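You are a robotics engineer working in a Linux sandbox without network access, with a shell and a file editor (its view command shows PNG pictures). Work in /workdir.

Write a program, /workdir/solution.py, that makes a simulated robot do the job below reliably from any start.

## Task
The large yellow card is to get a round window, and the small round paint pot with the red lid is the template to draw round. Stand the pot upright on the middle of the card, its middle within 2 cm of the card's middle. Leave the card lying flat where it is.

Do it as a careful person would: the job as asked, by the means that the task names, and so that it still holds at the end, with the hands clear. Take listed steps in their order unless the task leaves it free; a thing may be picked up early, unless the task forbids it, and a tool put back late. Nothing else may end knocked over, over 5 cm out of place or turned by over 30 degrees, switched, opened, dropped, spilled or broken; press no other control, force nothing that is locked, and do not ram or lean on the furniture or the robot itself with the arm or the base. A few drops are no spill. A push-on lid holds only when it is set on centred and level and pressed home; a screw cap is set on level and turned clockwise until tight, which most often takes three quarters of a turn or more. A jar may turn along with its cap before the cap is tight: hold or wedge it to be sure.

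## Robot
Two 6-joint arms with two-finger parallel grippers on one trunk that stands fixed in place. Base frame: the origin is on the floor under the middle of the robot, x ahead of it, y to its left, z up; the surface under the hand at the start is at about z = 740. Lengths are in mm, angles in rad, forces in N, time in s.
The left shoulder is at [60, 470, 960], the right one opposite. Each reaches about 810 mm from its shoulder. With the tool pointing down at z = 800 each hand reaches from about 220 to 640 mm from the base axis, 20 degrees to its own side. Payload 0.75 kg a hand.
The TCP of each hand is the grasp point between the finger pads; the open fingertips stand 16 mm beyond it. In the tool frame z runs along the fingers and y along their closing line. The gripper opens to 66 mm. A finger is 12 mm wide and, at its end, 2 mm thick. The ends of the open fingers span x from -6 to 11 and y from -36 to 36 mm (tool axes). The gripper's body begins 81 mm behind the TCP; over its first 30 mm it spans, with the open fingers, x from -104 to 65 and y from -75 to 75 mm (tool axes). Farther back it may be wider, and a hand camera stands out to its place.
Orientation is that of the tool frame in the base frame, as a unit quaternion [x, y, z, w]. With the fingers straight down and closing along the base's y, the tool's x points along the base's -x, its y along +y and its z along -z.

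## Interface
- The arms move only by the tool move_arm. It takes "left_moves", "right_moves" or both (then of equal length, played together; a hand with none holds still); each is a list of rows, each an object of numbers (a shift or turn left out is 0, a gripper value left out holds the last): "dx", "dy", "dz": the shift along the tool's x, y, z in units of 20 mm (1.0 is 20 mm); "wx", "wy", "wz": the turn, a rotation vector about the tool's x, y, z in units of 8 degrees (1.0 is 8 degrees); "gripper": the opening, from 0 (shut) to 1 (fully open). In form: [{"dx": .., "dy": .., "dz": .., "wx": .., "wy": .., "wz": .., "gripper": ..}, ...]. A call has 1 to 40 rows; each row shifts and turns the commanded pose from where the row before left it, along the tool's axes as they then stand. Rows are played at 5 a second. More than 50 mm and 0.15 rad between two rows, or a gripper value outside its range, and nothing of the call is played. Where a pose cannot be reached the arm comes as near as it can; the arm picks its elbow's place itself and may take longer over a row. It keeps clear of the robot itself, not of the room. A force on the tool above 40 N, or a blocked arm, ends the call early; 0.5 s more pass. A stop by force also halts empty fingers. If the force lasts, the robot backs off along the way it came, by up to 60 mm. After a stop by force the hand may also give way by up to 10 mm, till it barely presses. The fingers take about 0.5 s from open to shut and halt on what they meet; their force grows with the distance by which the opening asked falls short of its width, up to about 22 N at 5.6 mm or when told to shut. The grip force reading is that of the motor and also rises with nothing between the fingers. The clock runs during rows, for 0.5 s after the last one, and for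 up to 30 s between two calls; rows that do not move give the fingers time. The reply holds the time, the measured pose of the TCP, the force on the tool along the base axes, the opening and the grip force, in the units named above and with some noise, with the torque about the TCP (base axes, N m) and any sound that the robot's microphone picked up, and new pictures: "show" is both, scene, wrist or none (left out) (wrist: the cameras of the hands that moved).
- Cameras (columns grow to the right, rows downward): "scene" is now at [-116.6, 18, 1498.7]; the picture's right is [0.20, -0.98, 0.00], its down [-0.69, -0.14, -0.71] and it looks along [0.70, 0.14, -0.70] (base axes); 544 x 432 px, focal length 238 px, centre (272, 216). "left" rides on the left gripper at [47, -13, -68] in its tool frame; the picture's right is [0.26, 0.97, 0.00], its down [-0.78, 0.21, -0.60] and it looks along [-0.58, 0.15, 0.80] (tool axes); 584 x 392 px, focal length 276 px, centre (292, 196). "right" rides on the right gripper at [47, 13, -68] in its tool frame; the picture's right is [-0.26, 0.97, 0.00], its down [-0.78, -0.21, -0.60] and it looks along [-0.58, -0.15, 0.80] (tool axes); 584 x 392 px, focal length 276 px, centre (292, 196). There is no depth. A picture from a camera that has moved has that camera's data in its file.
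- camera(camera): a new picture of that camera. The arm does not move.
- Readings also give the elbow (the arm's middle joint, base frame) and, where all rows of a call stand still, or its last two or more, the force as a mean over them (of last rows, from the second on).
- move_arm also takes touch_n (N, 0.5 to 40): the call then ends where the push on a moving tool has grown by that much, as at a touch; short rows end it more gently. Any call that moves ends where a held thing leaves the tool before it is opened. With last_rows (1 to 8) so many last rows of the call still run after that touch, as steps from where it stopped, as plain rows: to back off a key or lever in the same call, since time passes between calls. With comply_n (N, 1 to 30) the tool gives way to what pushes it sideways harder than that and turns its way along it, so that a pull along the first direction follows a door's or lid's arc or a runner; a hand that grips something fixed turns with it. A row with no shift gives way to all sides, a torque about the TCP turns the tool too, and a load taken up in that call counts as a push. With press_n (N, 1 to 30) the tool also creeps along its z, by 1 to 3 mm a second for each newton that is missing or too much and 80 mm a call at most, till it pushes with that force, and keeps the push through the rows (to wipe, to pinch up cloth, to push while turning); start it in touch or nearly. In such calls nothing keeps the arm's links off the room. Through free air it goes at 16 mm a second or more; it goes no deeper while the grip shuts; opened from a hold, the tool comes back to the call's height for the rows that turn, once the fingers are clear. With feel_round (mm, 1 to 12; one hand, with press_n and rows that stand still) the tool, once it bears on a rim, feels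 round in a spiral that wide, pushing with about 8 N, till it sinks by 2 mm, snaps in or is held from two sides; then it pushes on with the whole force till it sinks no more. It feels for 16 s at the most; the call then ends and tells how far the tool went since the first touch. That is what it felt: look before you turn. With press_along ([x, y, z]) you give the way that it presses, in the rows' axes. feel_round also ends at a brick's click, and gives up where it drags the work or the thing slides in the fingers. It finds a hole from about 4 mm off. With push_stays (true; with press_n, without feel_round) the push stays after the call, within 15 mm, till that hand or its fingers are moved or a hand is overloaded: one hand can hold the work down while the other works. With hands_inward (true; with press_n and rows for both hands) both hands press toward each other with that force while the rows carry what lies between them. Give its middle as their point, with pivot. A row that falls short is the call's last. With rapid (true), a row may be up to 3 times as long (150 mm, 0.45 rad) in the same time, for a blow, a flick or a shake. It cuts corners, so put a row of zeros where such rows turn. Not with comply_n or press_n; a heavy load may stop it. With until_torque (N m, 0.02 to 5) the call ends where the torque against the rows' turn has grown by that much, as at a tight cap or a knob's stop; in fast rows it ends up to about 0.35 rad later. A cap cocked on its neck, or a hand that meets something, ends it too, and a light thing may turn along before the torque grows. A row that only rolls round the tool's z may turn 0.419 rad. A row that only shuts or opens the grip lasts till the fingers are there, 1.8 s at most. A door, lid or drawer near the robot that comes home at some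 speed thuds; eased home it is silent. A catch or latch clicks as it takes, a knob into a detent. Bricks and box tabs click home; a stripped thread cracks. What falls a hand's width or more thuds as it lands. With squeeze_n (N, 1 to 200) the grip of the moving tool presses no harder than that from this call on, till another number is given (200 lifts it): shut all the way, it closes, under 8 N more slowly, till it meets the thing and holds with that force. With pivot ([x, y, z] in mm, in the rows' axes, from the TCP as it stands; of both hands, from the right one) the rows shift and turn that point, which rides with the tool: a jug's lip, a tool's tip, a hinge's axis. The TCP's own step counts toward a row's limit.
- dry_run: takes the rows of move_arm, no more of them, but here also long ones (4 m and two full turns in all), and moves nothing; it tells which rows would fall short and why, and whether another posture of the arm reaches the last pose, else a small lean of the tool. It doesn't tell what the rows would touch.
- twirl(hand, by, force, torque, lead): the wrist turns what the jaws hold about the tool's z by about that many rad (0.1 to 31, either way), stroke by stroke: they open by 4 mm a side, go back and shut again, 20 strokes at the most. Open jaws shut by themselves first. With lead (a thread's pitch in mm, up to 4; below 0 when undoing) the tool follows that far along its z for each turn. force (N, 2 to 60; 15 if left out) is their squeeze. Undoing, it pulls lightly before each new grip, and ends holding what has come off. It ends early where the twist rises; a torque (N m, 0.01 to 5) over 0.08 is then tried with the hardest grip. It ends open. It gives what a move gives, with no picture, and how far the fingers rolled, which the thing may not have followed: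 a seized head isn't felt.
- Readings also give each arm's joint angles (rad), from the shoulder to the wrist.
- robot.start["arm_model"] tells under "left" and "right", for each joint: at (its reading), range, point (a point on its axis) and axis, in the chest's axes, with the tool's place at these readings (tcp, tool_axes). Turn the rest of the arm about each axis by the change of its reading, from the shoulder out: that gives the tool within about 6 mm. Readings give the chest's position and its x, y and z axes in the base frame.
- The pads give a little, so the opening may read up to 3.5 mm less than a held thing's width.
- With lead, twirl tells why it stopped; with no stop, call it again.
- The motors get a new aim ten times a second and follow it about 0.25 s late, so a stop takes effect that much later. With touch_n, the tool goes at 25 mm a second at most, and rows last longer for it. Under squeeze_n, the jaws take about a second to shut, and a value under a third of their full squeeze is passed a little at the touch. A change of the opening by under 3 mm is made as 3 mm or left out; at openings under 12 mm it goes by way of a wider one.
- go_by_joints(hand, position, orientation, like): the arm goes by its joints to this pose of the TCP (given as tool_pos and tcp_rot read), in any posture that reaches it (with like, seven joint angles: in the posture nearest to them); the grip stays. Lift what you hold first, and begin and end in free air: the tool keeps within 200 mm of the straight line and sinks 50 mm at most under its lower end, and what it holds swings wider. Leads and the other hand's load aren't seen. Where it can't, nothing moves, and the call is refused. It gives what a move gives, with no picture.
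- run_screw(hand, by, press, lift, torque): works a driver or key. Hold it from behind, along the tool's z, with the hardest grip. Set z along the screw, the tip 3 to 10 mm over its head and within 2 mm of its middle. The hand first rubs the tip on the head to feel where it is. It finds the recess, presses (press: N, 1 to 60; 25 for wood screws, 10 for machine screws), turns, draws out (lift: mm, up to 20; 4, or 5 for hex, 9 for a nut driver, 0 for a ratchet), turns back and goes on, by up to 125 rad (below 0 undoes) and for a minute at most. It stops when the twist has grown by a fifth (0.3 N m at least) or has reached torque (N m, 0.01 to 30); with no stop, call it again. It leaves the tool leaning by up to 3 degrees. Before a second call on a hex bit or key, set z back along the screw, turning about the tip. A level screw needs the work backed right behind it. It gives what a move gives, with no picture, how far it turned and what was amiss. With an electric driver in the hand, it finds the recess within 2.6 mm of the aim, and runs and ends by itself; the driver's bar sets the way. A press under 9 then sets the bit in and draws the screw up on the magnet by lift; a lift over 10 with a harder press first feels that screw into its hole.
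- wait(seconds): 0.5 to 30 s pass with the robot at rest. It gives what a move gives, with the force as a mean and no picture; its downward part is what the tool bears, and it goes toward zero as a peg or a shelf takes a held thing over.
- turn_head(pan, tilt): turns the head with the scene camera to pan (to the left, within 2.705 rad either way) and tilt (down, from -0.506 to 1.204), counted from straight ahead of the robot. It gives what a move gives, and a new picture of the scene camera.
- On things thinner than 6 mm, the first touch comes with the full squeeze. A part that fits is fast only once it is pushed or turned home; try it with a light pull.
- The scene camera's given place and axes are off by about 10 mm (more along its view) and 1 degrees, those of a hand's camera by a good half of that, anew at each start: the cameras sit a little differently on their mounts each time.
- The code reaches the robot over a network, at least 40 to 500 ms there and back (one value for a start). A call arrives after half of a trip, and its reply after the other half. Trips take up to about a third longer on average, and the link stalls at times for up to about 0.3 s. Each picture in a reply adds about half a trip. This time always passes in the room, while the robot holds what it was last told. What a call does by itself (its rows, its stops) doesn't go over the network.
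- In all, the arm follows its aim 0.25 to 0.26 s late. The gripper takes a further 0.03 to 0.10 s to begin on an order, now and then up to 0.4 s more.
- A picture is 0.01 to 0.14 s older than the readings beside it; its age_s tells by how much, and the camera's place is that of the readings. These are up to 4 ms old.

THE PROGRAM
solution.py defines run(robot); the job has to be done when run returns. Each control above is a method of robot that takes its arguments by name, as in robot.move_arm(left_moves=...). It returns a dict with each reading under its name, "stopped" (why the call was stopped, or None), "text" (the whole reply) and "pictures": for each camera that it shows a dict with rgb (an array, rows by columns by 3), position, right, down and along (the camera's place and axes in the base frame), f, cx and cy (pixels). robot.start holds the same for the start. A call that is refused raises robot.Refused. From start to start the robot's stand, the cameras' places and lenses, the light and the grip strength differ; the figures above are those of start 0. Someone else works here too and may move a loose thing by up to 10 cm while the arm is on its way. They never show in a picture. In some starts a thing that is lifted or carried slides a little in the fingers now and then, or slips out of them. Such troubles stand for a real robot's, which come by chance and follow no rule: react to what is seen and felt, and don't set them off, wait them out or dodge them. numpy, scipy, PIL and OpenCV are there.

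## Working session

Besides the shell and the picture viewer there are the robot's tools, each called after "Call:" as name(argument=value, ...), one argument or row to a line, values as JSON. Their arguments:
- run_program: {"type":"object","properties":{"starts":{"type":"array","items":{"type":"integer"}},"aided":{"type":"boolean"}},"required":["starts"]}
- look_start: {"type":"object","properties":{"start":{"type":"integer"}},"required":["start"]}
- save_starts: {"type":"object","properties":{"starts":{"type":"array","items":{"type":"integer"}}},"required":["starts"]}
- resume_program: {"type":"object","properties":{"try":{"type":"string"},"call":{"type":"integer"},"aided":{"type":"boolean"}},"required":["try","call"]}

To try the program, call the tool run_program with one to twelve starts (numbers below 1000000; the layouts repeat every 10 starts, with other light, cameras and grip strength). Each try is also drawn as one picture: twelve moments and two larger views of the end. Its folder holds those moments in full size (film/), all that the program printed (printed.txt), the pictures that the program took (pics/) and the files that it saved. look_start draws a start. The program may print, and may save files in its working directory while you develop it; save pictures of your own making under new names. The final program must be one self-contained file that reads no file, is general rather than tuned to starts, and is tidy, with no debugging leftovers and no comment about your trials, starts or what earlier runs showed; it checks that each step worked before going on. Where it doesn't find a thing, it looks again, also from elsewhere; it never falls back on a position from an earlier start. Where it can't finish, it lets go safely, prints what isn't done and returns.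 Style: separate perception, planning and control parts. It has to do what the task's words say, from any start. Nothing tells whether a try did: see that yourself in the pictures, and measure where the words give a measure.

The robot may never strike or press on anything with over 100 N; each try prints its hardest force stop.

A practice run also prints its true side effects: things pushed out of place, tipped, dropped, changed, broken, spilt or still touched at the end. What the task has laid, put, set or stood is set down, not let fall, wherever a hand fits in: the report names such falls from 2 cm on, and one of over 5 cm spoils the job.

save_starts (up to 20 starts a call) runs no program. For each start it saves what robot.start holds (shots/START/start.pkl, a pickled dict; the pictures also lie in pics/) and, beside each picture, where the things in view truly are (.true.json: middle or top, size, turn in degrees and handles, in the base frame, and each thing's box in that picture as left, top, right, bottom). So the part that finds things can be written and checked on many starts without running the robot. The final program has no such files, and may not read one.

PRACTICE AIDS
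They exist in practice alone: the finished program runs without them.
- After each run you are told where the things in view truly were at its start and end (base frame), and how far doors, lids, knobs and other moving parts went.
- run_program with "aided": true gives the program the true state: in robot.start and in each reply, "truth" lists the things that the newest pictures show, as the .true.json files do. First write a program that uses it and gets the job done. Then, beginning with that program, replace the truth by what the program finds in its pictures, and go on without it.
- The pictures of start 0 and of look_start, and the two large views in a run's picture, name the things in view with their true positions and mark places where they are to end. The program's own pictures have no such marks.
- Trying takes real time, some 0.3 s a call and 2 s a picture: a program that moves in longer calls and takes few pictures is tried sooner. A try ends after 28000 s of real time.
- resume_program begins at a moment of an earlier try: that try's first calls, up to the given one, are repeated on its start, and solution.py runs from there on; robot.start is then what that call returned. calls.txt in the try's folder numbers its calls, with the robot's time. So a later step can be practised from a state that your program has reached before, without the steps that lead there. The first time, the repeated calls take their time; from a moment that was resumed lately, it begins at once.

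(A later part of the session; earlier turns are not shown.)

View /workdir/runs/023_start796136/film.png

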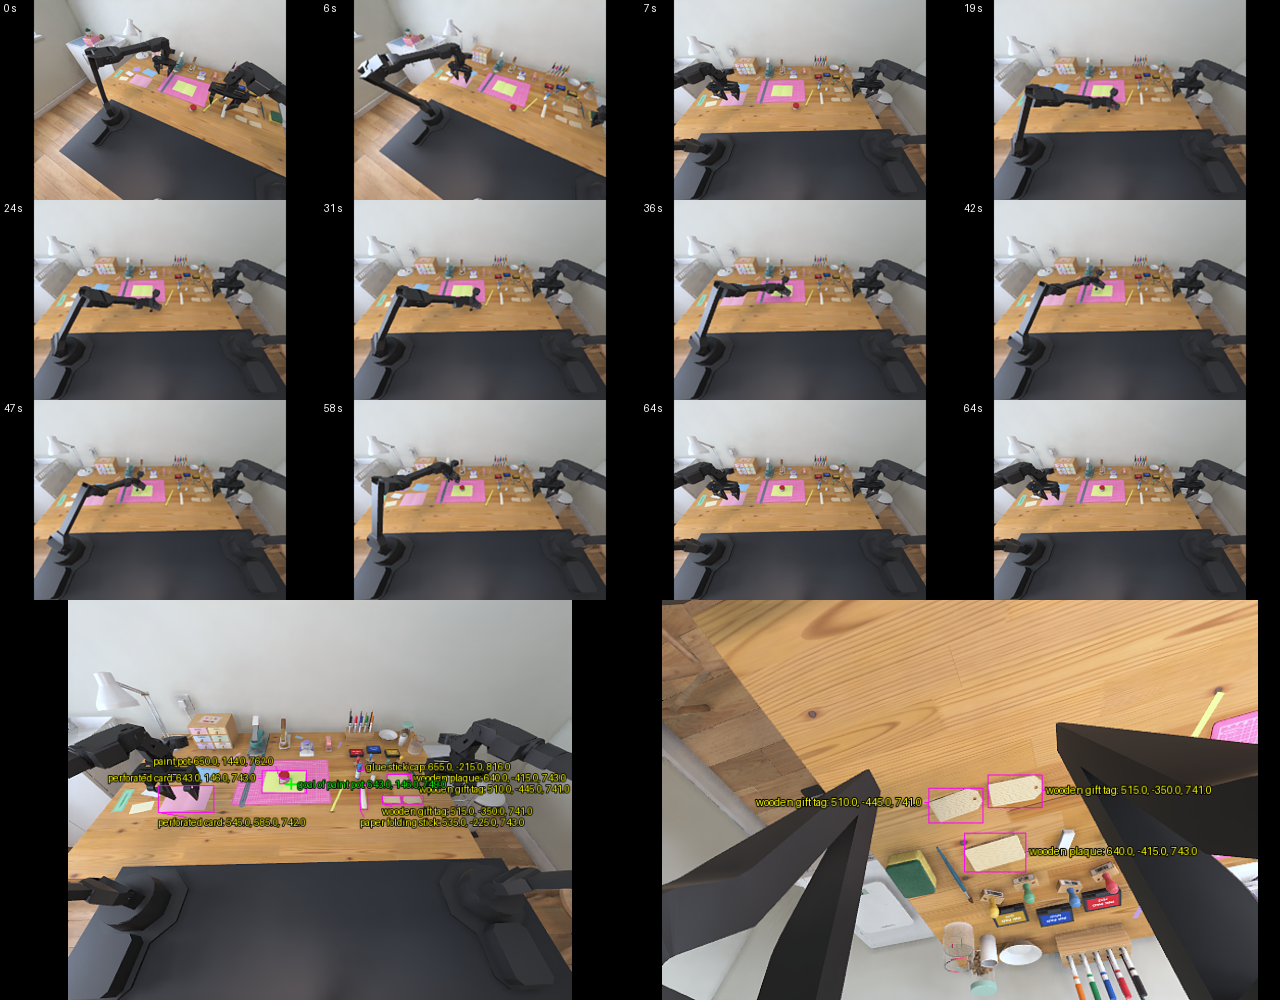

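Call:
run_program(
  starts=[888004,385710,496821,507932,618043,729154,830265,941376,52487,963598,174609,285716],
)

```text
start 888004: the program ran to its end; ended at 64 s after 42 calls; force stops 0; side effects: none; picture: runs/024_start888004/film.png
truly, at the start (base frame, mm): paint pot middle [380.0, 10.0, 760.0], turned -90.0 degrees; perforated card middle [593.0, 146.0, 744.0], its own corners [[522.0, 249.0, 742.0], [514.0, 50.0, 742.0], [664.0, 44.0, 742.0], [672.0, 243.0, 742.0]], 100% lying open; steel ruler middle [601.0, 321.0, 742.0], turned 179.0 degrees; cutting mat middle [600.0, 150.0, 741.0], turned -90.0 degrees; paint pot lid middle [380.0, 10.0, 776.0], turned -90.0 degrees; paper strip middle [500.0, -114.0, 740.0], its own corners [[402.0, -78.0, 740.0], [595.0, -160.0, 740.0], [599.0, -151.0, 740.0], [406.0, -69.0, 740.0]], 100% lying open; paper folding stick middle [485.0, -225.0, 743.0], turned -4.0 degrees; glue stick cap middle [605.0, -215.0, 816.0], turned -90.0 degrees; perforated card middle [495.0, 585.0, 742.0], its own corners [[417.0, 682.0, 740.0], [424.0, 483.0, 740.0], [573.0, 488.0, 740.0], [566.0, 687.0, 740.0]], 100% lying open; glue stick middle [605.0, -215.0, 778.0], turned -90.0 degrees; wooden gift tag middle [465.0, -350.0, 741.0], turned -96.0 degrees; postcard middle [655.0, 570.0, 740.0], its own corners [[617.0, 651.0, 740.0], [594.0, 505.0, 742.0], [693.0, 489.0, 740.0], [716.0, 635.0, 740.0]], 100% lying open; paper scrap middle [795.0, 435.0, 741.0], its own corners [[760.0, 449.0, 740.0], [823.0, 409.0, 742.0], [830.0, 421.0, 742.0], [767.0, 461.0, 740.0]], 100% lying open; punch drawer middle [839.0, 320.0, 748.0], slid to 0.0 (shut 0.0, open 92.0); eraser middle [600.0, -290.0, 745.0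], turned -22.0 degrees; circle punch ram middle [865.0, 320.0, 777.0], slid to -0.0 (shut 0.0, open 4.0)
truly, at the end (base frame, mm): paint pot middle [599.0, 146.0, 762.0], turned -67.0 degrees; perforated card middle [593.0, 146.0, 743.0], its own corners [[522.0, 249.0, 742.0], [514.0, 49.0, 742.0], [664.0, 43.0, 742.0], [672.0, 243.0, 742.0]], 100% lying open; wooden gift tag middle [465.0, -350.0, 741.0], turned -96.0 degrees; wooden gift tag middle [460.0, -445.0, 741.0], turned -85.0 degrees; paper folding stick middle [485.0, -225.0, 743.0], turned -4.0 degrees; glue stick cap middle [605.0, -215.0, 816.0], turned -90.0 degrees; wooden plaque middle [590.0, -415.0, 743.0], turned -86.0 degrees; perforated card middle [495.0, 585.0, 742.0], its own corners [[417.0, 682.0, 740.0], [424.0, 483.0, 740.0], [573.0, 488.0, 740.0], [566.0, 687.0, 740.0]], 100% lying open; steel ruler middle [601.0, 321.0, 742.0], turned 179.0 degrees; eraser middle [600.0, -290.0, 745.0], turned -22.0 degrees; glue stick middle [605.0, -215.0, 778.0], turned -90.0 degrees; paper strip middle [500.0, -114.0, 740.0], its own corners [[402.0, -78.0, 740.0], [595.0, -160.0, 740.0], [599.0, -151.0, 740.0], [406.0, -69.0, 740.0]], 100% lying open; green-backed scouring sponge middle [580.0, -575.0, 756.0]; paint pot lid middle [599.0, 146.0, 779.0], turned -67.0 degrees
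truly, parts that move: punch drawer slides from 0 (shut) to 92 (open) mm: 0 at the start, 0 to 0 on the way, 0 at the end; circle punch ram slides from 0 (shut) to 4 (open) mm: -0 at the start, -0 to -0 on the way, -0 at the end; corner rounder button slides from 0 (shut) to 8 (open) mm: -0 at the start, -0 to -0 on the way, -0 at the end; embosser lever turns from 0 (shut) to 28 (open) degrees: -0 at the start, -0 to -0 on the way, -0 at the end; circle punch lever turns from 0 (shut) to 24 (open) degrees: -0 at the start, -0 to -0 on the way, -0 at the end; embosser upper die slides from 0 (shut) to 4 (open) mm: -0 at the start, -0 to -0 on the way, -0 at the end
Done: the pot stands upright on the card, 5 mm from its middle.

start 385710: the program ran to its end; ended at 58 s after 43 calls; force stops 0; side effects: none; picture: runs/024_start385710/film.png
truly, at the start (base frame, mm): paint pot middle [430.0, 10.0, 760.0], turned -90.0 degrees; perforated card middle [643.0, 146.0, 744.0], its own corners [[572.0, 249.0, 742.0], [564.0, 49.0, 742.0], [714.0, 43.0, 742.0], [722.0, 243.0, 742.0]], 100% lying open; paint pot lid middle [430.0, 10.0, 776.0], turned -90.0 degrees; paper strip middle [550.0, -114.0, 740.0], its own corners [[452.0, -78.0, 740.0], [645.0, -160.0, 740.0], [649.0, -151.0, 740.0], [456.0, -69.0, 740.0]], 100% lying open; paper folding stick middle [535.0, -225.0, 743.0], turned -4.0 degrees; glue stick cap middle [655.0, -215.0, 816.0], turned -90.0 degrees; glue stick middle [655.0, -215.0, 778.0], turned -90.0 degrees; wooden gift tag middle [515.0, -350.0, 741.0], turned -96.0 degrees; cutting mat middle [650.0, 150.0, 741.0], turned -90.0 degrees; eraser middle [650.0, -290.0, 745.0], turned -22.0 degrees; steel ruler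 middle [651.0, 321.0, 742.0], turned 179.0 degrees; wooden gift tag middle [510.0, -445.0, 741.0], turned -85.0 degrees; thanks stamp middle [755.0, -228.0, 768.0], turned -71.0 degrees; wooden plaque middle [640.0, -415.0, 743.0], turned -86.0 degrees
truly, at the end (base frame, mm): paint pot middle [641.0, 145.0, 762.0], turned -72.0 degrees; perforated card middle [643.0, 146.0, 743.0], its own corners [[573.0, 249.0, 742.0], [564.0, 49.0, 742.0], [714.0, 43.0, 742.0], [723.0, 243.0, 742.0]], 100% lying open; wooden gift tag middle [515.0, -350.0, 741.0], turned -96.0 degrees; wooden gift tag middle [510.0, -445.0, 741.0], turned -85.0 degrees; paper folding stick middle [535.0, -225.0, 743.0], turned -4.0 degrees; perforated card middle [545.0, 585.0, 742.0], its own corners [[467.0, 682.0, 740.0], [474.0, 482.0, 740.0], [624.0, 488.0, 740.0], [617.0, 687.0, 740.0]], 100% lying open; glue stick cap middle [655.0, -215.0, 816.0], turned -90.0 degrees; wooden plaque middle [640.0, -415.0, 743.0], turned -86.0 degrees
truly, parts that move: corner rounder button slides from 0 (shut) to 8 (open) mm: -0 at the start, -0 to -0 on the way, -0 at the end; embosser upper die slides from 0 (shut) to 4 (open) mm: -0 at the start, -0 to -0 on the way, -0 at the end; punch drawer slides from 0 (shut) to 92 (open) mm: 0 at the start, 0 to 0 on the way, 0 at the end; embosser lever turns from 0 (shut) to 28 (open) degrees: -0 at the start, -0 to -0 on the way, -0 at the end; circle punch ram slides from 0 (shut) to 4 (open) mm: -0 at the start, -0 to -0 on the way, -0 at the end
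Done: the pot stands upright on the card, 5 mm from its middle.

start 496821: the program ran to its end; ended at 72 s after 46 calls; force stops 0; side effects: none; picture: runs/024_start496821/film.png
truly, at the start (base frame, mm): paint pot middle [380.0, 10.0, 760.0], turned -90.0 degrees; perforated card middle [593.0, 146.0, 744.0], its own corners [[522.0, 249.0, 742.0], [514.0, 50.0, 742.0], [664.0, 44.0, 742.0], [672.0, 243.0, 742.0]], 100% lying open; paint pot lid middle [380.0, 10.0, 776.0], turned -90.0 degrees; paper strip middle [500.0, -114.0, 740.0], its own corners [[402.0, -78.0, 740.0], [595.0, -160.0, 740.0], [599.0, -151.0, 740.0], [406.0, -69.0, 740.0]], 100% lying open; paper folding stick middle [485.0, -225.0, 743.0], turned -4.0 degrees; steel ruler middle [601.0, 321.0, 742.0], turned 179.0 degrees; glue stick cap middle [605.0, -215.0, 816.0], turned -90.0 degrees; glue stick middle [605.0, -215.0, 778.0], turned -90.0 degrees; cutting mat middle [600.0, 150.0, 741.0], turned -90.0 degrees; wooden gift tag middle [465.0, -350.0, 741.0], turned -96.0 degrees; eraser middle [600.0, -290.0, 745.0], turned -22.0 degrees; perforated card middle [495.0, 585.0, 742.0], its own corners [[417.0, 682.0, 740.0], [424.0, 483.0, 740.0], [573.0, 488.0, 740.0], [566.0, 687.0, 740.0]], 100% lying open; thanks stamp middle [705.0, -228.0, 768.0], turned -71.0 degrees; postcard middle [655.0, 570.0, 740.0], its own corners [[617.0, 651.0, 740.0], [594.0, 505.0, 742.0], [693.0, 489.0, 740.0], [716.0, 635.0, 740.0]], 100% lying open; wooden gift tag middle [460.0, -445.0, 741.0], turned -85.0 degrees; paper scrap middle [795.0, 435.0, 741.0], its own corners [[760.0, 449.0, 740.0], [823.0, 409.0, 742.0], [830.0, 421.0, 742.0], [767.0, 461.0, 740.0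]], 100% lying open
truly, at the end (base frame, mm): paint pot middle [597.0, 143.0, 762.0], turned -66.0 degrees; perforated card middle [593.0, 146.0, 743.0], its own corners [[522.0, 249.0, 742.0], [514.0, 50.0, 742.0], [664.0, 43.0, 742.0], [672.0, 243.0, 742.0]], 100% lying open; wooden gift tag middle [465.0, -350.0, 741.0], turned -96.0 degrees; wooden gift tag middle [460.0, -445.0, 741.0], turned -85.0 degrees; paper folding stick middle [485.0, -225.0, 743.0], turned -4.0 degrees; glue stick cap middle [605.0, -215.0, 816.0], turned -90.0 degrees; perforated card middle [495.0, 585.0, 742.0], its own corners [[417.0, 682.0, 740.0], [424.0, 483.0, 740.0], [573.0, 488.0, 740.0], [566.0, 687.0, 740.0]], 100% lying open; wooden plaque middle [590.0, -415.0, 743.0], turned -86.0 degrees; steel ruler middle [601.0, 321.0, 742.0], turned 179.0 degrees; eraser middle [600.0, -290.0, 745.0], turned -22.0 degrees; glue stick middle [605.0, -215.0, 778.0], turned -90.0 degrees; paper strip middle [500.0, -114.0, 740.0], its own corners [[402.0, -78.0, 740.0], [595.0, -160.0, 740.0], [599.0, -151.0, 740.0], [406.0, -69.0, 740.0]], 100% lying open
truly, parts that move: corner rounder button slides from 0 (shut) to 8 (open) mm: -0 at the start, -0 to -0 on the way, -0 at the end; punch drawer slides from 0 (shut) to 92 (open) mm: 0 at the start, 0 to 0 on the way, 0 at the end; embosser lever turns from 0 (shut) to 28 (open) degrees: -0 at the start, -0 to -0 on the way, -0 at the end; circle punch ram slides from 0 (shut) to 4 (open) mm: -0 at the start, -0 to -0 on the way, -0 at the end; circle punch lever turns from 0 (shut) to 24 (open) degrees: -0 at the start, -0 to -0 on the way, -0 at the end; embosser upper die slides from 0 (shut) to 4 (open) mm: -0 at the start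, -0 to -0 on the way, -0 at the end
Done: the pot stands upright on the card, 5 mm from its middle.

start 507932: the program ran to its end; ended at 67 s after 46 calls; force stops 0; side effects: none; picture: runs/024_start507932/film.png
truly, at the start (base frame, mm): paint pot middle [380.0, -40.0, 760.0], turned -90.0 degrees; perforated card middle [593.0, 96.0, 744.0], its own corners [[522.0, 199.0, 742.0], [514.0, -1.0, 742.0], [664.0, -7.0, 742.0], [672.0, 193.0, 742.0]], 100% lying open; paint pot lid middle [380.0, -40.0, 776.0], turned -90.0 degrees; paper strip middle [500.0, -164.0, 740.0], its own corners [[402.0, -128.0, 740.0], [595.0, -210.0, 740.0], [599.0, -201.0, 740.0], [406.0, -119.0, 740.0]], 100% lying open; paper folding stick middle [485.0, -275.0, 743.0], turned -4.0 degrees; glue stick cap middle [605.0, -265.0, 816.0], turned -90.0 degrees; glue stick middle [605.0, -265.0, 778.0], turned -90.0 degrees; wooden gift tag middle [465.0, -400.0, 741.0], turned -96.0 degrees; eraser middle [600.0, -340.0, 745.0], turned -22.0 degrees; steel ruler middle [601.0, 271.0, 742.0], turned 179.0 degrees; cutting mat middle [600.0, 100.0, 741.0], turned -90.0 degrees; thanks stamp middle [705.0, -278.0, 768.0], turned -71.0 degrees; wooden gift tag middle [460.0, -495.0, 741.0], turned -85.0 degrees; wooden plaque middle [590.0, -465.0, 743.0], turned -86.0 degrees; for you stamp middle [728.0, -347.0, 768.0], turned -114.0 degrees
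truly, at the end (base frame, mm): paint pot middle [593.0, 99.0, 762.0], turned -67.0 degrees; perforated card middle [594.0, 95.0, 743.0], its own corners [[523.0, 198.0, 742.0], [515.0, -1.0, 742.0], [665.0, -8.0, 742.0], [673.0, 192.0, 742.0]], 100% lying open; wooden gift tag middle [465.0, -400.0, 741.0], turned -96.0 degrees; paper folding stick middle [485.0, -275.0, 743.0], turned -4.0 degrees; wooden gift tag middle [460.0, -495.0, 741.0], turned -85.0 degrees; perforated card middle [495.0, 535.0, 742.0], its own corners [[417.0, 632.0, 740.0], [424.0, 432.0, 740.0], [574.0, 438.0, 740.0], [567.0, 637.0, 740.0]], 100% lying open; glue stick cap middle [605.0, -265.0, 816.0], turned -90.0 degrees; paper strip middle [500.0, -164.0, 740.0], its own corners [[402.0, -128.0, 740.0], [595.0, -210.0, 740.0], [599.0, -201.0, 740.0], [406.0, -119.0, 740.0]], 100% lying open; glue stick middle [605.0, -265.0, 778.0], turned -90.0 degrees; eraser middle [600.0, -340.0, 745.0], turned -22.0 degrees; wooden plaque middle [590.0, -465.0, 743.0], turned -86.0 degrees; steel ruler middle [601.0, 271.0, 742.0], turned 179.0 degrees
truly, parts that move: corner rounder button slides from 0 (shut) to 8 (open) mm: -0 at the start, -0 to -0 on the way, -0 at the end; embosser upper die slides from 0 (shut) to 4 (open) mm: -0 at the start, -0 to -0 on the way, -0 at the end; punch drawer slides from 0 (shut) to 92 (open) mm: 0 at the start, 0 to 0 on the way, 0 at the end; embosser lever turns from 0 (shut) to 28 (open) degrees: -0 at the start, -0 to -0 on the way, -0 at the end; circle punch ram slides from 0 (shut) to 4 (open) mm: -0 at the start, -0 to -0 on the way, -0 at the end
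Done: the pot stands upright on the card, 4 mm from its middle.

start 618043: the program ran to its end; ended at 65 s after 48 calls; force stops 0; side effects: none; picture: runs/024_start618043/film.png
truly, at the start (base frame, mm): paint pot middle [430.0, 10.0, 760.0], turned -90.0 degrees; perforated card middle [643.0, 146.0, 744.0], its own corners [[572.0, 249.0, 742.0], [564.0, 49.0, 742.0], [714.0, 43.0, 742.0], [722.0, 243.0, 742.0]], 100% lying open; paint pot lid middle [430.0, 10.0, 776.0], turned -90.0 degrees; paper strip middle [550.0, -114.0, 740.0], its own corners [[452.0, -78.0, 740.0], [645.0, -160.0, 740.0], [649.0, -151.0, 740.0], [456.0, -69.0, 740.0]], 100% lying open; paper folding stick middle [535.0, -225.0, 743.0], turned -4.0 degrees; glue stick cap middle [655.0, -215.0, 816.0], turned -90.0 degrees; glue stick middle [655.0, -215.0, 778.0], turned -90.0 degrees; wooden gift tag middle [515.0, -350.0, 741.0], turned -96.0 degrees; steel ruler middle [651.0, 321.0, 742.0], turned 179.0 degrees; cutting mat middle [650.0, 150.0, 741.0], turned -90.0 degrees; eraser middle [650.0, -290.0, 745.0], turned -22.0 degrees; wooden gift tag middle [510.0, -445.0, 741.0], turned -85.0 degrees; perforated card middle [545.0, 585.0, 742.0], its own corners [[467.0, 682.0, 740.0], [474.0, 482.0, 740.0], [624.0, 488.0, 740.0], [617.0, 687.0, 740.0]], 100% lying open; thanks stamp middle [755.0, -228.0, 768.0], turned -71.0 degrees; wooden plaque middle [640.0, -415.0, 743.0], turned -86.0 degrees
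truly, at the end (base frame, mm): paint pot middle [646.0, 145.0, 762.0], turned -81.0 degrees; perforated card middle [643.0, 146.0, 743.0], its own corners [[572.0, 249.0, 742.0], [564.0, 49.0, 742.0], [714.0, 43.0, 742.0], [722.0, 243.0, 742.0]], 100% lying open; wooden gift tag middle [515.0, -350.0, 741.0], turned -96.0 degrees; wooden gift tag middle [510.0, -445.0, 741.0], turned -85.0 degrees; paper folding stick middle [535.0, -225.0, 743.0], turned -4.0 degrees; perforated card middle [545.0, 585.0, 742.0], its own corners [[467.0, 682.0, 740.0], [474.0, 482.0, 740.0], [624.0, 488.0, 740.0], [617.0, 687.0, 740.0]], 100% lying open; glue stick cap middle [655.0, -215.0, 816.0], turned -90.0 degrees
truly, parts that move: corner rounder button slides from 0 (shut) to 8 (open) mm: -0 at the start, -0 to -0 on the way, -0 at the end; punch drawer slides from 0 (shut) to 92 (open) mm: 0 at the start, 0 to 0 on the way, 0 at the end; embosser upper die slides from 0 (shut) to 4 (open) mm: -0 at the start, -0 to -0 on the way, -0 at the end; circle punch ram slides from 0 (shut) to 4 (open) mm: -0 at the start, -0 to -0 on the way, -0 at the end; embosser lever turns from 0 (shut) to 28 (open) degrees: -0 at the start, -0 to -0 on the way, -0 at the end; circle punch lever turns from 0 (shut) to 24 (open) degrees: -0 at the start, -0 to -0 on the way, -0 at the end
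Done: the pot stands upright on the card, 2 mm from its middle.

start 729154: the program ran to its end; ended at 59 s after 45 calls; force stops 0; side effects: none; picture: runs/024_start729154/film.png
truly, at the start (base frame, mm): paint pot middle [380.0, 10.0, 760.0], turned -90.0 degrees; perforated card middle [593.0, 146.0, 744.0], its own corners [[522.0, 249.0, 742.0], [514.0, 50.0, 742.0], [664.0, 44.0, 742.0], [672.0, 243.0, 742.0]], 100% lying open; paint pot lid middle [380.0, 10.0, 776.0], turned -90.0 degrees; steel ruler middle [601.0, 321.0, 742.0], turned 179.0 degrees; paper strip middle [500.0, -114.0, 740.0], its own corners [[402.0, -78.0, 740.0], [595.0, -160.0, 740.0], [599.0, -151.0, 740.0], [406.0, -69.0, 740.0]], 100% lying open; paper folding stick middle [485.0, -225.0, 743.0], turned -4.0 degrees; cutting mat middle [600.0, 150.0, 741.0], turned -90.0 degrees; glue stick cap middle [605.0, -215.0, 816.0], turned -90.0 degrees; perforated card middle [495.0, 585.0, 742.0], its own corners [[417.0, 682.0, 740.0], [424.0, 483.0, 740.0], [573.0, 488.0, 740.0], [566.0, 687.0, 740.0]], 100% lying open; glue stick middle [605.0, -215.0, 778.0], turned -90.0 degrees; wooden gift tag middle [465.0, -350.0, 741.0], turned -96.0 degrees; postcard middle [655.0, 570.0, 740.0], its own corners [[617.0, 651.0, 740.0], [594.0, 505.0, 742.0], [693.0, 489.0, 740.0], [716.0, 635.0, 740.0]], 100% lying open; eraser middle [600.0, -290.0, 745.0], turned -22.0 degrees
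truly, at the end (base frame, mm): paint pot middle [601.0, 146.0, 762.0], turned -66.0 degrees; perforated card middle [593.0, 146.0, 743.0], its own corners [[522.0, 250.0, 742.0], [513.0, 50.0, 742.0], [663.0, 43.0, 742.0], [672.0, 243.0, 742.0]], 100% lying open; wooden gift tag middle [465.0, -350.0, 741.0], turned -96.0 degrees; wooden gift tag middle [460.0, -445.0, 741.0], turned -85.0 degrees; paper folding stick middle [485.0, -225.0, 743.0], turned -4.0 degrees; glue stick cap middle [605.0, -215.0, 816.0], turned -90.0 degrees; wooden plaque middle [590.0, -415.0, 743.0], turned -86.0 degrees; perforated card middle [495.0, 585.0, 742.0], its own corners [[417.0, 682.0, 740.0], [424.0, 483.0, 740.0], [573.0, 488.0, 740.0], [566.0, 687.0, 740.0]], 100% lying open; steel ruler middle [601.0, 321.0, 742.0], turned 179.0 degrees; eraser middle [600.0, -290.0, 745.0], turned -22.0 degrees; glue stick middle [605.0, -215.0, 778.0], turned -90.0 degrees; paper strip middle [500.0, -114.0, 740.0], its own corners [[402.0, -78.0, 740.0], [595.0, -160.0, 740.0], [599.0, -151.0, 740.0], [406.0, -69.0, 740.0]], 100% lying open; green-backed scouring sponge middle [580.0, -575.0, 756.0]; paint pot lid middle [601.0, 146.0, 779.0], turned -66.0 degrees
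truly, parts that move: corner rounder button slides from 0 (shut) to 8 (open) mm: -0 at the start, -0 to -0 on the way, -0 at the end; punch drawer slides from 0 (shut) to 92 (open) mm: 0 at the start, 0 to 0 on the way, 0 at the end; embosser lever turns from 0 (shut) to 28 (open) degrees: -0 at the start, -0 to -0 on the way, -0 at the end; circle punch ram slides from 0 (shut) to 4 (open) mm: -0 at the start, -0 to -0 on the way, -0 at the end; circle punch lever turns from 0 (shut) to 24 (open) degrees: -0 at the start, -0 to -0 on the way, -0 at the end; embosser upper die slides from 0 (shut) to 4 (open) mm: -0 at the start, -0 to -0 on the way, -0 at the end
Done: the pot stands upright on the card, 7 mm from its middle.

start 830265: the program ran to its end; ended at 57 s after 40 calls; force stops 0; side effects: none; picture: runs/024_start830265/film.png
truly, at the start (base frame, mm): paint pot middle [380.0, -40.0, 760.0], turned -90.0 degrees; perforated card middle [593.0, 96.0, 744.0], its own corners [[522.0, 199.0, 742.0], [514.0, -1.0, 742.0], [664.0, -7.0, 742.0], [672.0, 193.0, 742.0]], 100% lying open; paint pot lid middle [380.0, -40.0, 776.0], turned -90.0 degrees; paper strip middle [500.0, -164.0, 740.0], its own corners [[402.0, -128.0, 740.0], [595.0, -210.0, 740.0], [599.0, -201.0, 740.0], [406.0, -119.0, 740.0]], 100% lying open; paper folding stick middle [485.0, -275.0, 743.0], turned -4.0 degrees; glue stick cap middle [605.0, -265.0, 816.0], turned -90.0 degrees; steel ruler middle [601.0, 271.0, 742.0], turned 179.0 degrees; cutting mat middle [600.0, 100.0, 741.0], turned -90.0 degrees; glue stick middle [605.0, -265.0, 778.0], turned -90.0 degrees; wooden gift tag middle [465.0, -400.0, 741.0], turned -96.0 degrees; eraser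 middle [600.0, -340.0, 745.0], turned -22.0 degrees; perforated card middle [495.0, 535.0, 742.0], its own corners [[417.0, 632.0, 740.0], [424.0, 432.0, 740.0], [574.0, 438.0, 740.0], [567.0, 637.0, 740.0]], 100% lying open
truly, at the end (base frame, mm): paint pot middle [597.0, 96.0, 762.0], turned -68.0 degrees; perforated card middle [594.0, 95.0, 743.0], its own corners [[524.0, 198.0, 742.0], [515.0, -1.0, 742.0], [665.0, -8.0, 742.0], [673.0, 192.0, 742.0]], 100% lying open; wooden gift tag middle [465.0, -400.0, 741.0], turned -96.0 degrees; paper folding stick middle [485.0, -275.0, 743.0], turned -4.0 degrees; wooden gift tag middle [460.0, -495.0, 741.0], turned -85.0 degrees; perforated card middle [495.0, 535.0, 742.0], its own corners [[417.0, 632.0, 740.0], [424.0, 432.0, 740.0], [574.0, 438.0, 740.0], [567.0, 637.0, 740.0]], 100% lying open; glue stick cap middle [605.0, -265.0, 816.0], turned -90.0 degrees; paper strip middle [500.0, -164.0, 740.0], its own corners [[402.0, -128.0, 740.0], [595.0, -210.0, 740.0], [599.0, -201.0, 740.0], [406.0, -119.0, 740.0]], 100% lying open; glue stick middle [605.0, -265.0, 778.0], turned -90.0 degrees; eraser middle [600.0, -340.0, 745.0], turned -22.0 degrees; wooden plaque middle [590.0, -465.0, 743.0], turned -86.0 degrees; steel ruler middle [601.0, 271.0, 742.0], turned 179.0 degrees
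truly, parts that move: corner rounder button slides from 0 (shut) to 8 (open) mm: -0 at the start, -0 to -0 on the way, -0 at the end; embosser upper die slides from 0 (shut) to 4 (open) mm: -0 at the start, -0 to -0 on the way, -0 at the end; punch drawer slides from 0 (shut) to 92 (open) mm: 0 at the start, 0 to 0 on the way, 0 at the end; embosser lever turns from 0 (shut) to 28 (open) degrees: -0 at the start, -0 to -0 on the way, -0 at the end; circle punch ram slides from 0 (shut) to 4 (open) mm: -0 at the start, -0 to -0 on the way, -0 at the end; circle punch lever turns from 0 (shut) to 24 (open) degrees: -0 at the start, -0 to -0 on the way, -0 at the end
Done: the pot stands upright on the card, 2 mm from its middle.

start 941376: the program ran to its end; ended at 73 s after 40 calls; force stops 0; side effects: none; picture: runs/024_start941376/film.png
truly, at the start (base frame, mm): paint pot middle [430.0, 10.0, 760.0], turned -90.0 degrees; perforated card middle [643.0, 146.0, 744.0], its own corners [[572.0, 249.0, 742.0], [564.0, 50.0, 742.0], [714.0, 44.0, 742.0], [722.0, 243.0, 742.0]], 100% lying open; paint pot lid middle [430.0, 10.0, 776.0], turned -90.0 degrees; paper strip middle [550.0, -114.0, 740.0], its own corners [[452.0, -78.0, 740.0], [645.0, -160.0, 740.0], [649.0, -151.0, 740.0], [456.0, -69.0, 740.0]], 100% lying open; paper folding stick middle [535.0, -225.0, 743.0], turned -4.0 degrees; steel ruler middle [651.0, 321.0, 742.0], turned 179.0 degrees; cutting mat middle [650.0, 150.0, 741.0], turned -90.0 degrees; glue stick cap middle [655.0, -215.0, 816.0], turned -90.0 degrees; wooden gift tag middle [515.0, -350.0, 741.0], turned -96.0 degrees; glue stick middle [655.0, -215.0, 778.0], turned -90.0 degrees; perforated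 card middle [545.0, 585.0, 742.0], its own corners [[467.0, 682.0, 740.0], [474.0, 483.0, 740.0], [623.0, 488.0, 740.0], [616.0, 687.0, 740.0]], 100% lying open; eraser middle [650.0, -290.0, 745.0], turned -22.0 degrees
truly, at the end (base frame, mm): paint pot middle [645.0, 148.0, 762.0], turned -89.0 degrees; perforated card middle [644.0, 145.0, 743.0], its own corners [[573.0, 249.0, 742.0], [565.0, 49.0, 742.0], [714.0, 42.0, 742.0], [723.0, 242.0, 742.0]], 100% lying open; wooden gift tag middle [515.0, -350.0, 741.0], turned -96.0 degrees; wooden gift tag middle [510.0, -445.0, 741.0], turned -85.0 degrees; paper folding stick middle [535.0, -225.0, 743.0], turned -4.0 degrees; perforated card middle [545.0, 585.0, 742.0], its own corners [[467.0, 682.0, 740.0], [474.0, 483.0, 740.0], [623.0, 488.0, 740.0], [616.0, 687.0, 740.0]], 100% lying open; glue stick cap middle [655.0, -215.0, 816.0], turned -90.0 degrees; wooden plaque middle [640.0, -415.0, 743.0], turned -86.0 degrees
truly, parts that move: corner rounder button slides from 0 (shut) to 8 (open) mm: -0 at the start, -0 to -0 on the way, -0 at the end; stapler arm turns from 0 (shut) to 10 (open) degrees: -0 at the start, -0 to -0 on the way, -0 at the end; embosser upper die slides from 0 (shut) to 4 (open) mm: -0 at the start, -0 to -0 on the way, -0 at the end; circle punch ram slides from 0 (shut) to 4 (open) mm: -0 at the start, -0 to -0 on the way, -0 at the end; embosser lever turns from 0 (shut) to 28 (open) degrees: -0 at the start, -0 to -0 on the way, -0 at the end; punch drawer slides from 0 (shut) to 92 (open) mm: 0 at the start, 0 to 0 on the way, 0 at the end; circle punch lever turns from 0 (shut) to 24 (open) degrees: -0 at the start, -0 to -0 on the way, -0 at the end
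Done: the pot stands upright on the card, 3 mm from its middle.

start 52487: the program ran to its end; ended at 59 s after 42 calls; force stops 0; side effects: none; picture: runs/024_start52487/film.png
truly, at the start (base frame, mm): paint pot middle [380.0, 10.0, 760.0], turned -90.0 degrees; perforated card middle [593.0, 146.0, 744.0], its own corners [[522.0, 249.0, 742.0], [514.0, 50.0, 742.0], [664.0, 44.0, 742.0], [672.0, 243.0, 742.0]], 100% lying open; paint pot lid middle [380.0, 10.0, 776.0], turned -90.0 degrees; paper strip middle [500.0, -114.0, 740.0], its own corners [[402.0, -78.0, 740.0], [595.0, -160.0, 740.0], [599.0, -151.0, 740.0], [406.0, -69.0, 740.0]], 100% lying open; paper folding stick middle [485.0, -225.0, 743.0], turned -4.0 degrees; cutting mat middle [600.0, 150.0, 741.0], turned -90.0 degrees; steel ruler middle [601.0, 321.0, 742.0], turned 179.0 degrees; glue stick cap middle [605.0, -215.0, 816.0], turned -90.0 degrees; glue stick middle [605.0, -215.0, 778.0], turned -90.0 degrees; wooden gift tag middle [465.0, -350.0, 741.0], turned -96.0 degrees; eraser middle [600.0, -290.0, 745.0], turned -22.0 degrees
truly, at the end (base frame, mm): paint pot middle [595.0, 144.0, 762.0], turned -65.0 degrees; perforated card middle [594.0, 145.0, 743.0], its own corners [[523.0, 248.0, 742.0], [515.0, 49.0, 742.0], [665.0, 42.0, 742.0], [673.0, 242.0, 742.0]], 100% lying open; wooden gift tag middle [465.0, -350.0, 741.0], turned -96.0 degrees; wooden gift tag middle [460.0, -445.0, 741.0], turned -85.0 degrees; paper folding stick middle [485.0, -225.0, 743.0], turned -4.0 degrees; perforated card middle [495.0, 585.0, 742.0], its own corners [[417.0, 682.0, 740.0], [424.0, 483.0, 740.0], [573.0, 488.0, 740.0], [566.0, 687.0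, 740.0]], 100% lying open; glue stick cap middle [605.0, -215.0, 816.0], turned -90.0 degrees; wooden plaque middle [590.0, -415.0, 743.0], turned -86.0 degrees; steel ruler middle [601.0, 321.0, 742.0], turned 179.0 degrees; eraser middle [600.0, -290.0, 745.0], turned -22.0 degrees; glue stick middle [605.0, -215.0, 778.0], turned -90.0 degrees; paper strip middle [500.0, -114.0, 740.0], its own corners [[402.0, -78.0, 740.0], [595.0, -160.0, 740.0], [599.0, -151.0, 740.0], [406.0, -69.0, 740.0]], 100% lying open; green-backed scouring sponge middle [580.0, -575.0, 756.0]; paint pot lid middle [595.0, 144.0, 779.0], turned -65.0 degrees
truly, parts that move: corner rounder button slides from 0 (shut) to 8 (open) mm: -0 at the start, -0 to -0 on the way, -0 at the end; embosser upper die slides from 0 (shut) to 4 (open) mm: -0 at the start, -0 to -0 on the way, -0 at the end; punch drawer slides from 0 (shut) to 92 (open) mm: 0 at the start, 0 to 0 on the way, 0 at the end; embosser lever turns from 0 (shut) to 28 (open) degrees: -0 at the start, -0 to -0 on the way, -0 at the end; circle punch ram slides from 0 (shut) to 4 (open) mm: -0 at the start, -0 to -0 on the way, -0 at the end
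Done: the pot stands upright on the card, 2 mm from its middle.

start 963598: the program ran to its end; ended at 62 s after 40 calls; force stops 0; side effects: none; picture: runs/024_start963598/film.png
truly, at the start (base frame, mm): paint pot middle [380.0, -40.0, 760.0], turned -90.0 degrees; perforated card middle [593.0, 96.0, 744.0], its own corners [[522.0, 199.0, 742.0], [514.0, -1.0, 742.0], [664.0, -7.0, 742.0], [672.0, 193.0, 742.0]], 100% lying open; paint pot lid middle [380.0, -40.0, 776.0], turned -90.0 degrees; cutting mat middle [600.0, 100.0, 741.0], turned -90.0 degrees; steel ruler middle [601.0, 271.0, 742.0], turned 179.0 degrees; paper strip middle [500.0, -164.0, 740.0], its own corners [[402.0, -128.0, 740.0], [595.0, -210.0, 740.0], [599.0, -201.0, 740.0], [406.0, -119.0, 740.0]], 100% lying open; paper folding stick middle [485.0, -275.0, 743.0], turned -4.0 degrees; glue stick cap middle [605.0, -265.0, 816.0], turned -90.0 degrees; glue stick middle [605.0, -265.0, 778.0], turned -90.0 degrees; wooden gift tag middle [465.0, -400.0, 741.0], turned -96.0 degrees; perforated card middle [495.0, 535.0, 742.0], its own corners [[417.0, 632.0, 740.0], [424.0, 432.0, 740.0], [574.0, 438.0, 740.0], [567.0, 637.0, 740.0]], 100% lying open
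truly, at the end (base frame, mm): paint pot middle [596.0, 96.0, 762.0], turned -69.0 degrees; perforated card middle [594.0, 95.0, 743.0], its own corners [[523.0, 199.0, 742.0], [514.0, -1.0, 742.0], [664.0, -8.0, 742.0], [673.0, 192.0, 742.0]], 100% lying open; wooden gift tag middle [465.0, -400.0, 741.0], turned -96.0 degrees; wooden gift tag middle [460.0, -495.0, 741.0], turned -85.0 degrees; paper folding stick middle [485.0, -275.0, 743.0], turned -4.0 degrees; glue stick cap middle [605.0, -265.0, 816.0], turned -90.0 degrees; perforated card middle [495.0, 535.0, 742.0], its own corners [[417.0, 632.0, 740.0], [424.0, 432.0, 740.0], [574.0, 438.0, 740.0], [567.0, 637.0, 740.0]], 100% lying open; paper strip middle [500.0, -164.0, 740.0], its own corners [[402.0, -128.0, 740.0], [595.0, -210.0, 740.0], [599.0, -201.0, 740.0], [406.0, -119.0, 740.0]], 100% lying open; glue stick middle [605.0, -265.0, 778.0], turned -90.0 degrees; eraser middle [600.0, -340.0, 745.0], turned -22.0 degrees; wooden plaque middle [590.0, -465.0, 743.0], turned -86.0 degrees; steel ruler middle [601.0, 271.0, 742.0], turned 179.0 degrees
truly, parts that move: corner rounder button slides from 0 (shut) to 8 (open) mm: -0 at the start, -0 to -0 on the way, -0 at the end; punch drawer slides from 0 (shut) to 92 (open) mm: 0 at the start, 0 to 0 on the way, 0 at the end; circle punch ram slides from 0 (shut) to 4 (open) mm: -0 at the start, -0 to -0 on the way, -0 at the end; embosser lever turns from 0 (shut) to 28 (open) degrees: -0 at the start, -0 to -0 on the way, -0 at the end; embosser upper die slides from 0 (shut) to 4 (open) mm: -0 at the start, -0 to -0 on the way, -0 at the end
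Done: the pot stands upright on the card, 1 mm from its middle.

start 174609: the program ran to its end; ended at 62 s after 44 calls; force stops 0; side effects: none; picture: runs/024_start174609/film.png
truly, at the start (base frame, mm): paint pot middle [430.0, 10.0, 760.0], turned -90.0 degrees; perforated card middle [643.0, 146.0, 744.0], its own corners [[572.0, 249.0, 742.0], [564.0, 49.0, 742.0], [714.0, 43.0, 742.0], [722.0, 243.0, 742.0]], 100% lying open; paint pot lid middle [430.0, 10.0, 776.0], turned -90.0 degrees; paper strip middle [550.0, -114.0, 740.0], its own corners [[452.0, -78.0, 740.0], [645.0, -160.0, 740.0], [649.0, -151.0, 740.0], [456.0, -69.0, 740.0]], 100% lying open; paper folding stick middle [535.0, -225.0, 743.0], turned -4.0 degrees; cutting mat middle [650.0, 150.0, 741.0], turned -90.0 degrees; steel ruler middle [651.0, 321.0, 742.0], turned 179.0 degrees; glue stick cap middle [655.0, -215.0, 816.0], turned -90.0 degrees; wooden gift tag middle [515.0, -350.0, 741.0], turned -96.0 degrees; glue stick middle [655.0, -215.0, 778.0], turned -90.0 degrees
truly, at the end (base frame, mm): paint pot middle [645.0, 149.0, 762.0], turned -88.0 degrees; perforated card middle [643.0, 146.0, 743.0], its own corners [[572.0, 249.0, 742.0], [564.0, 49.0, 742.0], [714.0, 43.0, 742.0], [722.0, 243.0, 742.0]], 100% lying open; wooden gift tag middle [515.0, -350.0, 741.0], turned -96.0 degrees; wooden gift tag middle [510.0, -445.0, 741.0], turned -85.0 degrees; paper folding stick middle [535.0, -225.0, 743.0], turned -4.0 degrees; perforated card middle [545.0, 585.0, 742.0], its own corners [[467.0, 682.0, 740.0], [474.0, 482.0, 740.0], [624.0, 488.0, 740.0], [617.0, 687.0, 740.0]], 100% lying open; glue stick cap middle [655.0, -215.0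, 816.0], turned -90.0 degrees; wooden plaque middle [640.0, -415.0, 743.0], turned -86.0 degrees
truly, parts that move: corner rounder button slides from 0 (shut) to 8 (open) mm: -0 at the start, -0 to -0 on the way, -0 at the end; embosser upper die slides from 0 (shut) to 4 (open) mm: -0 at the start, -0 to -0 on the way, -0 at the end; punch drawer slides from 0 (shut) to 92 (open) mm: 0 at the start, 0 to 0 on the way, 0 at the end; embosser lever turns from 0 (shut) to 28 (open) degrees: -0 at the start, -0 to -0 on the way, -0 at the end
Done: the pot stands upright on the card, 3 mm from its middle.

start 285716: the program ran to its end; ended at 60 s after 43 calls; force stops 0; side effects: none; picture: runs/024_start285716/film.png
truly, at the start (base frame, mm): paint pot middle [430.0, 10.0, 760.0], turned -90.0 degrees; perforated card middle [643.0, 146.0, 744.0], its own corners [[572.0, 249.0, 742.0], [564.0, 50.0, 742.0], [714.0, 44.0, 742.0], [722.0, 243.0, 742.0]], 100% lying open; paint pot lid middle [430.0, 10.0, 776.0], turned -90.0 degrees; steel ruler middle [651.0, 321.0, 742.0], turned 179.0 degrees; cutting mat middle [650.0, 150.0, 741.0], turned -90.0 degrees; paper strip middle [550.0, -114.0, 740.0], its own corners [[452.0, -78.0, 740.0], [645.0, -160.0, 740.0], [649.0, -151.0, 740.0], [456.0, -69.0, 740.0]], 100% lying open; perforated card middle [545.0, 585.0, 742.0], its own corners [[467.0, 682.0, 740.0], [474.0, 483.0, 740.0], [623.0, 488.0, 740.0], [616.0, 687.0, 740.0]], 100% lying open; paper folding stick middle [535.0, -225.0, 743.0], turned -4.0 degrees; postcard middle [705.0, 570.0, 740.0], its own corners [[667.0, 651.0, 740.0], [644.0, 505.0, 742.0], [743.0, 489.0, 740.0], [766.0, 635.0, 740.0]], 100% lying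 open; glue stick cap middle [655.0, -215.0, 816.0], turned -90.0 degrees; wooden gift tag middle [515.0, -350.0, 741.0], turned -96.0 degrees; glue stick middle [655.0, -215.0, 778.0], turned -90.0 degrees; paper scrap middle [845.0, 435.0, 741.0], its own corners [[810.0, 449.0, 740.0], [873.0, 409.0, 742.0], [880.0, 421.0, 742.0], [817.0, 461.0, 740.0]], 100% lying open
truly, at the end (base frame, mm): paint pot middle [643.0, 147.0, 762.0], turned -84.0 degrees; perforated card middle [641.0, 151.0, 743.0], its own corners [[570.0, 255.0, 742.0], [562.0, 55.0, 742.0], [712.0, 48.0, 742.0], [720.0, 248.0, 742.0]], 100% lying open; wooden gift tag middle [515.0, -350.0, 741.0], turned -96.0 degrees; wooden gift tag middle [510.0, -445.0, 741.0], turned -85.0 degrees; paper folding stick middle [535.0, -225.0, 743.0], turned -4.0 degrees; perforated card middle [545.0, 585.0, 742.0], its own corners [[467.0, 682.0, 740.0], [474.0, 483.0, 740.0], [623.0, 488.0, 740.0], [616.0, 687.0, 740.0]], 100% lying open; glue stick cap middle [655.0, -215.0, 816.0], turned -90.0 degrees; wooden plaque middle [640.0, -415.0, 743.0], turned -86.0 degrees
truly, parts that move: corner rounder button slides from 0 (shut) to 8 (open) mm: -0 at the start, -0 to -0 on the way, -0 at the end; punch drawer slides from 0 (shut) to 92 (open) mm: 0 at the start, 0 to 0 on the way, 0 at the end; embosser lever turns from 0 (shut) to 28 (open) degrees: -0 at the start, -0 to -0 on the way, -0 at the end; circle punch ram slides from 0 (shut) to 4 (open) mm: -0 at the start, -0 to -0 on the way, -0 at the end; embosser upper die slides from 0 (shut) to 4 (open) mm: -0 at the start, -0 to -0 on the way, -0 at the end
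Done: the pot stands upright on the card, 5 mm from its middle.
```

```bash
cd /workdir; ls runs/024_start285716 runs/024_start285716/pics; sed -n 22,46p runs/024_start285716/calls.txt | cut -c1-260; cat dev/cardmove.py
```

```text
runs/024_start285716:
calls.txt
film
film.png
pics
printed.txt
solution.py

runs/024_start285716/pics:
000_left.json
000_left.png
000_right.json
000_right.png
000_scene.json
000_scene.png
004_scene.json
004_scene.png
006_left.json
006_left.png
007_scene.json
007_scene.png
010_left.json
010_left.png
013_left.json
013_left.png
015_left.json
015_left.png
020_left.json
020_left.png
022_left.json
022_left.png
026_left.json
026_left.png
029_left.json
029_left.png
031_left.json
031_left.png
035_left.json
035_left.png
049_left.json
049_left.png
052_scene.json
052_scene.png
22 30.9 s move_arm
23 34.4 s move_arm
24 35.2 s move_arm
25 39.0 s move_arm
26 39.7 s move_arm
27 40.9 s move_arm
28 41.7 s move_arm
29 42.5 s move_arm
30 44.1 s move_arm
31 44.9 s move_arm
32 45.6 s move_arm
33 46.4 s move_arm
34 47.2 s move_arm
35 48.0 s move_arm
36 48.8 s move_arm
37 49.6 s move_arm
38 50.7 s move_arm
39 52.9 s move_arm
40 54.7 s move_arm
41 55.5 s move_arm
42 59.2 s move_arm
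43 60.3 s turn_head
import sys,glob,pickle,numpy as np
np.set_printoptions(precision=1,suppress=True,linewidth=200)
for d in sorted(sum([glob.glob(f'runs/{a}*') for a in sys.argv[1:]],[])):
    log=pickle.load(open(d+'/log.pkl','rb'));last=None;out=[]
    for i,(n,k,r) in enumerate(log):
        if r.get('pictures'):
            c=[o for o in r.get('truth') or [] if o['name']=='perforated card']
            if c:
                p=np.array(c[0].get('centre',c[0].get('top')))
                if last is not None and np.abs(p-last).max()>0.4: out.append((i,p-last))
                last=p
    print(d,out)
```

```bash
cd /workdir; cp solution.py dev/final_v7.py; cat dev/main.py dev/wrap.py > solution.py
```

```text
(no output)
```

Call:
run_program(
  starts=[285716],
  aided=true,
)

```text
start 285716: the program ran to its end; ended at 59 s after 42 calls; force stops 0; side effects: none; picture: runs/025_start285716/film.png
truly, at the start (base frame, mm): paint pot middle [430.0, 10.0, 760.0], turned -90.0 degrees; perforated card middle [643.0, 146.0, 744.0], its own corners [[572.0, 249.0, 742.0], [564.0, 50.0, 742.0], [714.0, 44.0, 742.0], [722.0, 243.0, 742.0]], 100% lying open; paint pot lid middle [430.0, 10.0, 776.0], turned -90.0 degrees; steel ruler middle [651.0, 321.0, 742.0], turned 179.0 degrees; cutting mat middle [650.0, 150.0, 741.0], turned -90.0 degrees; paper strip middle [550.0, -114.0, 740.0], its own corners [[452.0, -78.0, 740.0], [645.0, -160.0, 740.0], [649.0, -151.0, 740.0], [456.0, -69.0, 740.0]], 100% lying open; perforated card middle [545.0, 585.0, 742.0], its own corners [[467.0, 682.0, 740.0], [474.0, 483.0, 740.0], [623.0, 488.0, 740.0], [616.0, 687.0, 740.0]], 100% lying open; paper folding stick middle [535.0, -225.0, 743.0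], turned -4.0 degrees; postcard middle [705.0, 570.0, 740.0], its own corners [[667.0, 651.0, 740.0], [644.0, 505.0, 742.0], [743.0, 489.0, 740.0], [766.0, 635.0, 740.0]], 100% lying open; glue stick cap middle [655.0, -215.0, 816.0], turned -90.0 degrees; wooden gift tag middle [515.0, -350.0, 741.0], turned -96.0 degrees; glue stick middle [655.0, -215.0, 778.0], turned -90.0 degrees; paper scrap middle [845.0, 435.0, 741.0], its own corners [[810.0, 449.0, 740.0], [873.0, 409.0, 742.0], [880.0, 421.0, 742.0], [817.0, 461.0, 740.0]], 100% lying open
truly, at the end (base frame, mm): paint pot middle [642.0, 148.0, 762.0], turned -85.0 degrees; perforated card middle [643.0, 146.0, 743.0], its own corners [[572.0, 249.0, 742.0], [564.0, 50.0, 742.0], [713.0, 43.0, 742.0], [722.0, 243.0, 742.0]], 100% lying open; wooden gift tag middle [515.0, -350.0, 741.0], turned -96.0 degrees; wooden gift tag middle [510.0, -445.0, 741.0], turned -85.0 degrees; paper folding stick middle [535.0, -225.0, 743.0], turned -4.0 degrees; perforated card middle [545.0, 585.0, 742.0], its own corners [[467.0, 682.0, 740.0], [474.0, 483.0, 740.0], [623.0, 488.0, 740.0], [616.0, 687.0, 740.0]], 100% lying open; glue stick cap middle [655.0, -215.0, 816.0], turned -90.0 degrees; wooden plaque middle [640.0, -415.0, 743.0], turned -86.0 degrees
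truly, parts that move: corner rounder button slides from 0 (shut) to 8 (open) mm: -0 at the start, -0 to -0 on the way, -0 at the end; punch drawer slides from 0 (shut) to 92 (open) mm: 0 at the start, 0 to 0 on the way, 0 at the end; embosser lever turns from 0 (shut) to 28 (open) degrees: -0 at the start, -0 to -0 on the way, -0 at the end; circle punch ram slides from 0 (shut) to 4 (open) mm: -0 at the start, -0 to -0 on the way, -0 at the end; circle punch lever turns from 0 (shut) to 24 (open) degrees: -0 at the start, -0 to -0 on the way, -0 at the end; embosser upper die slides from 0 (shut) to 4 (open) mm: -0 at the start, -0 to -0 on the way, -0 at the end
Done: the pot stands upright on the card, 3 mm from its middle.
```

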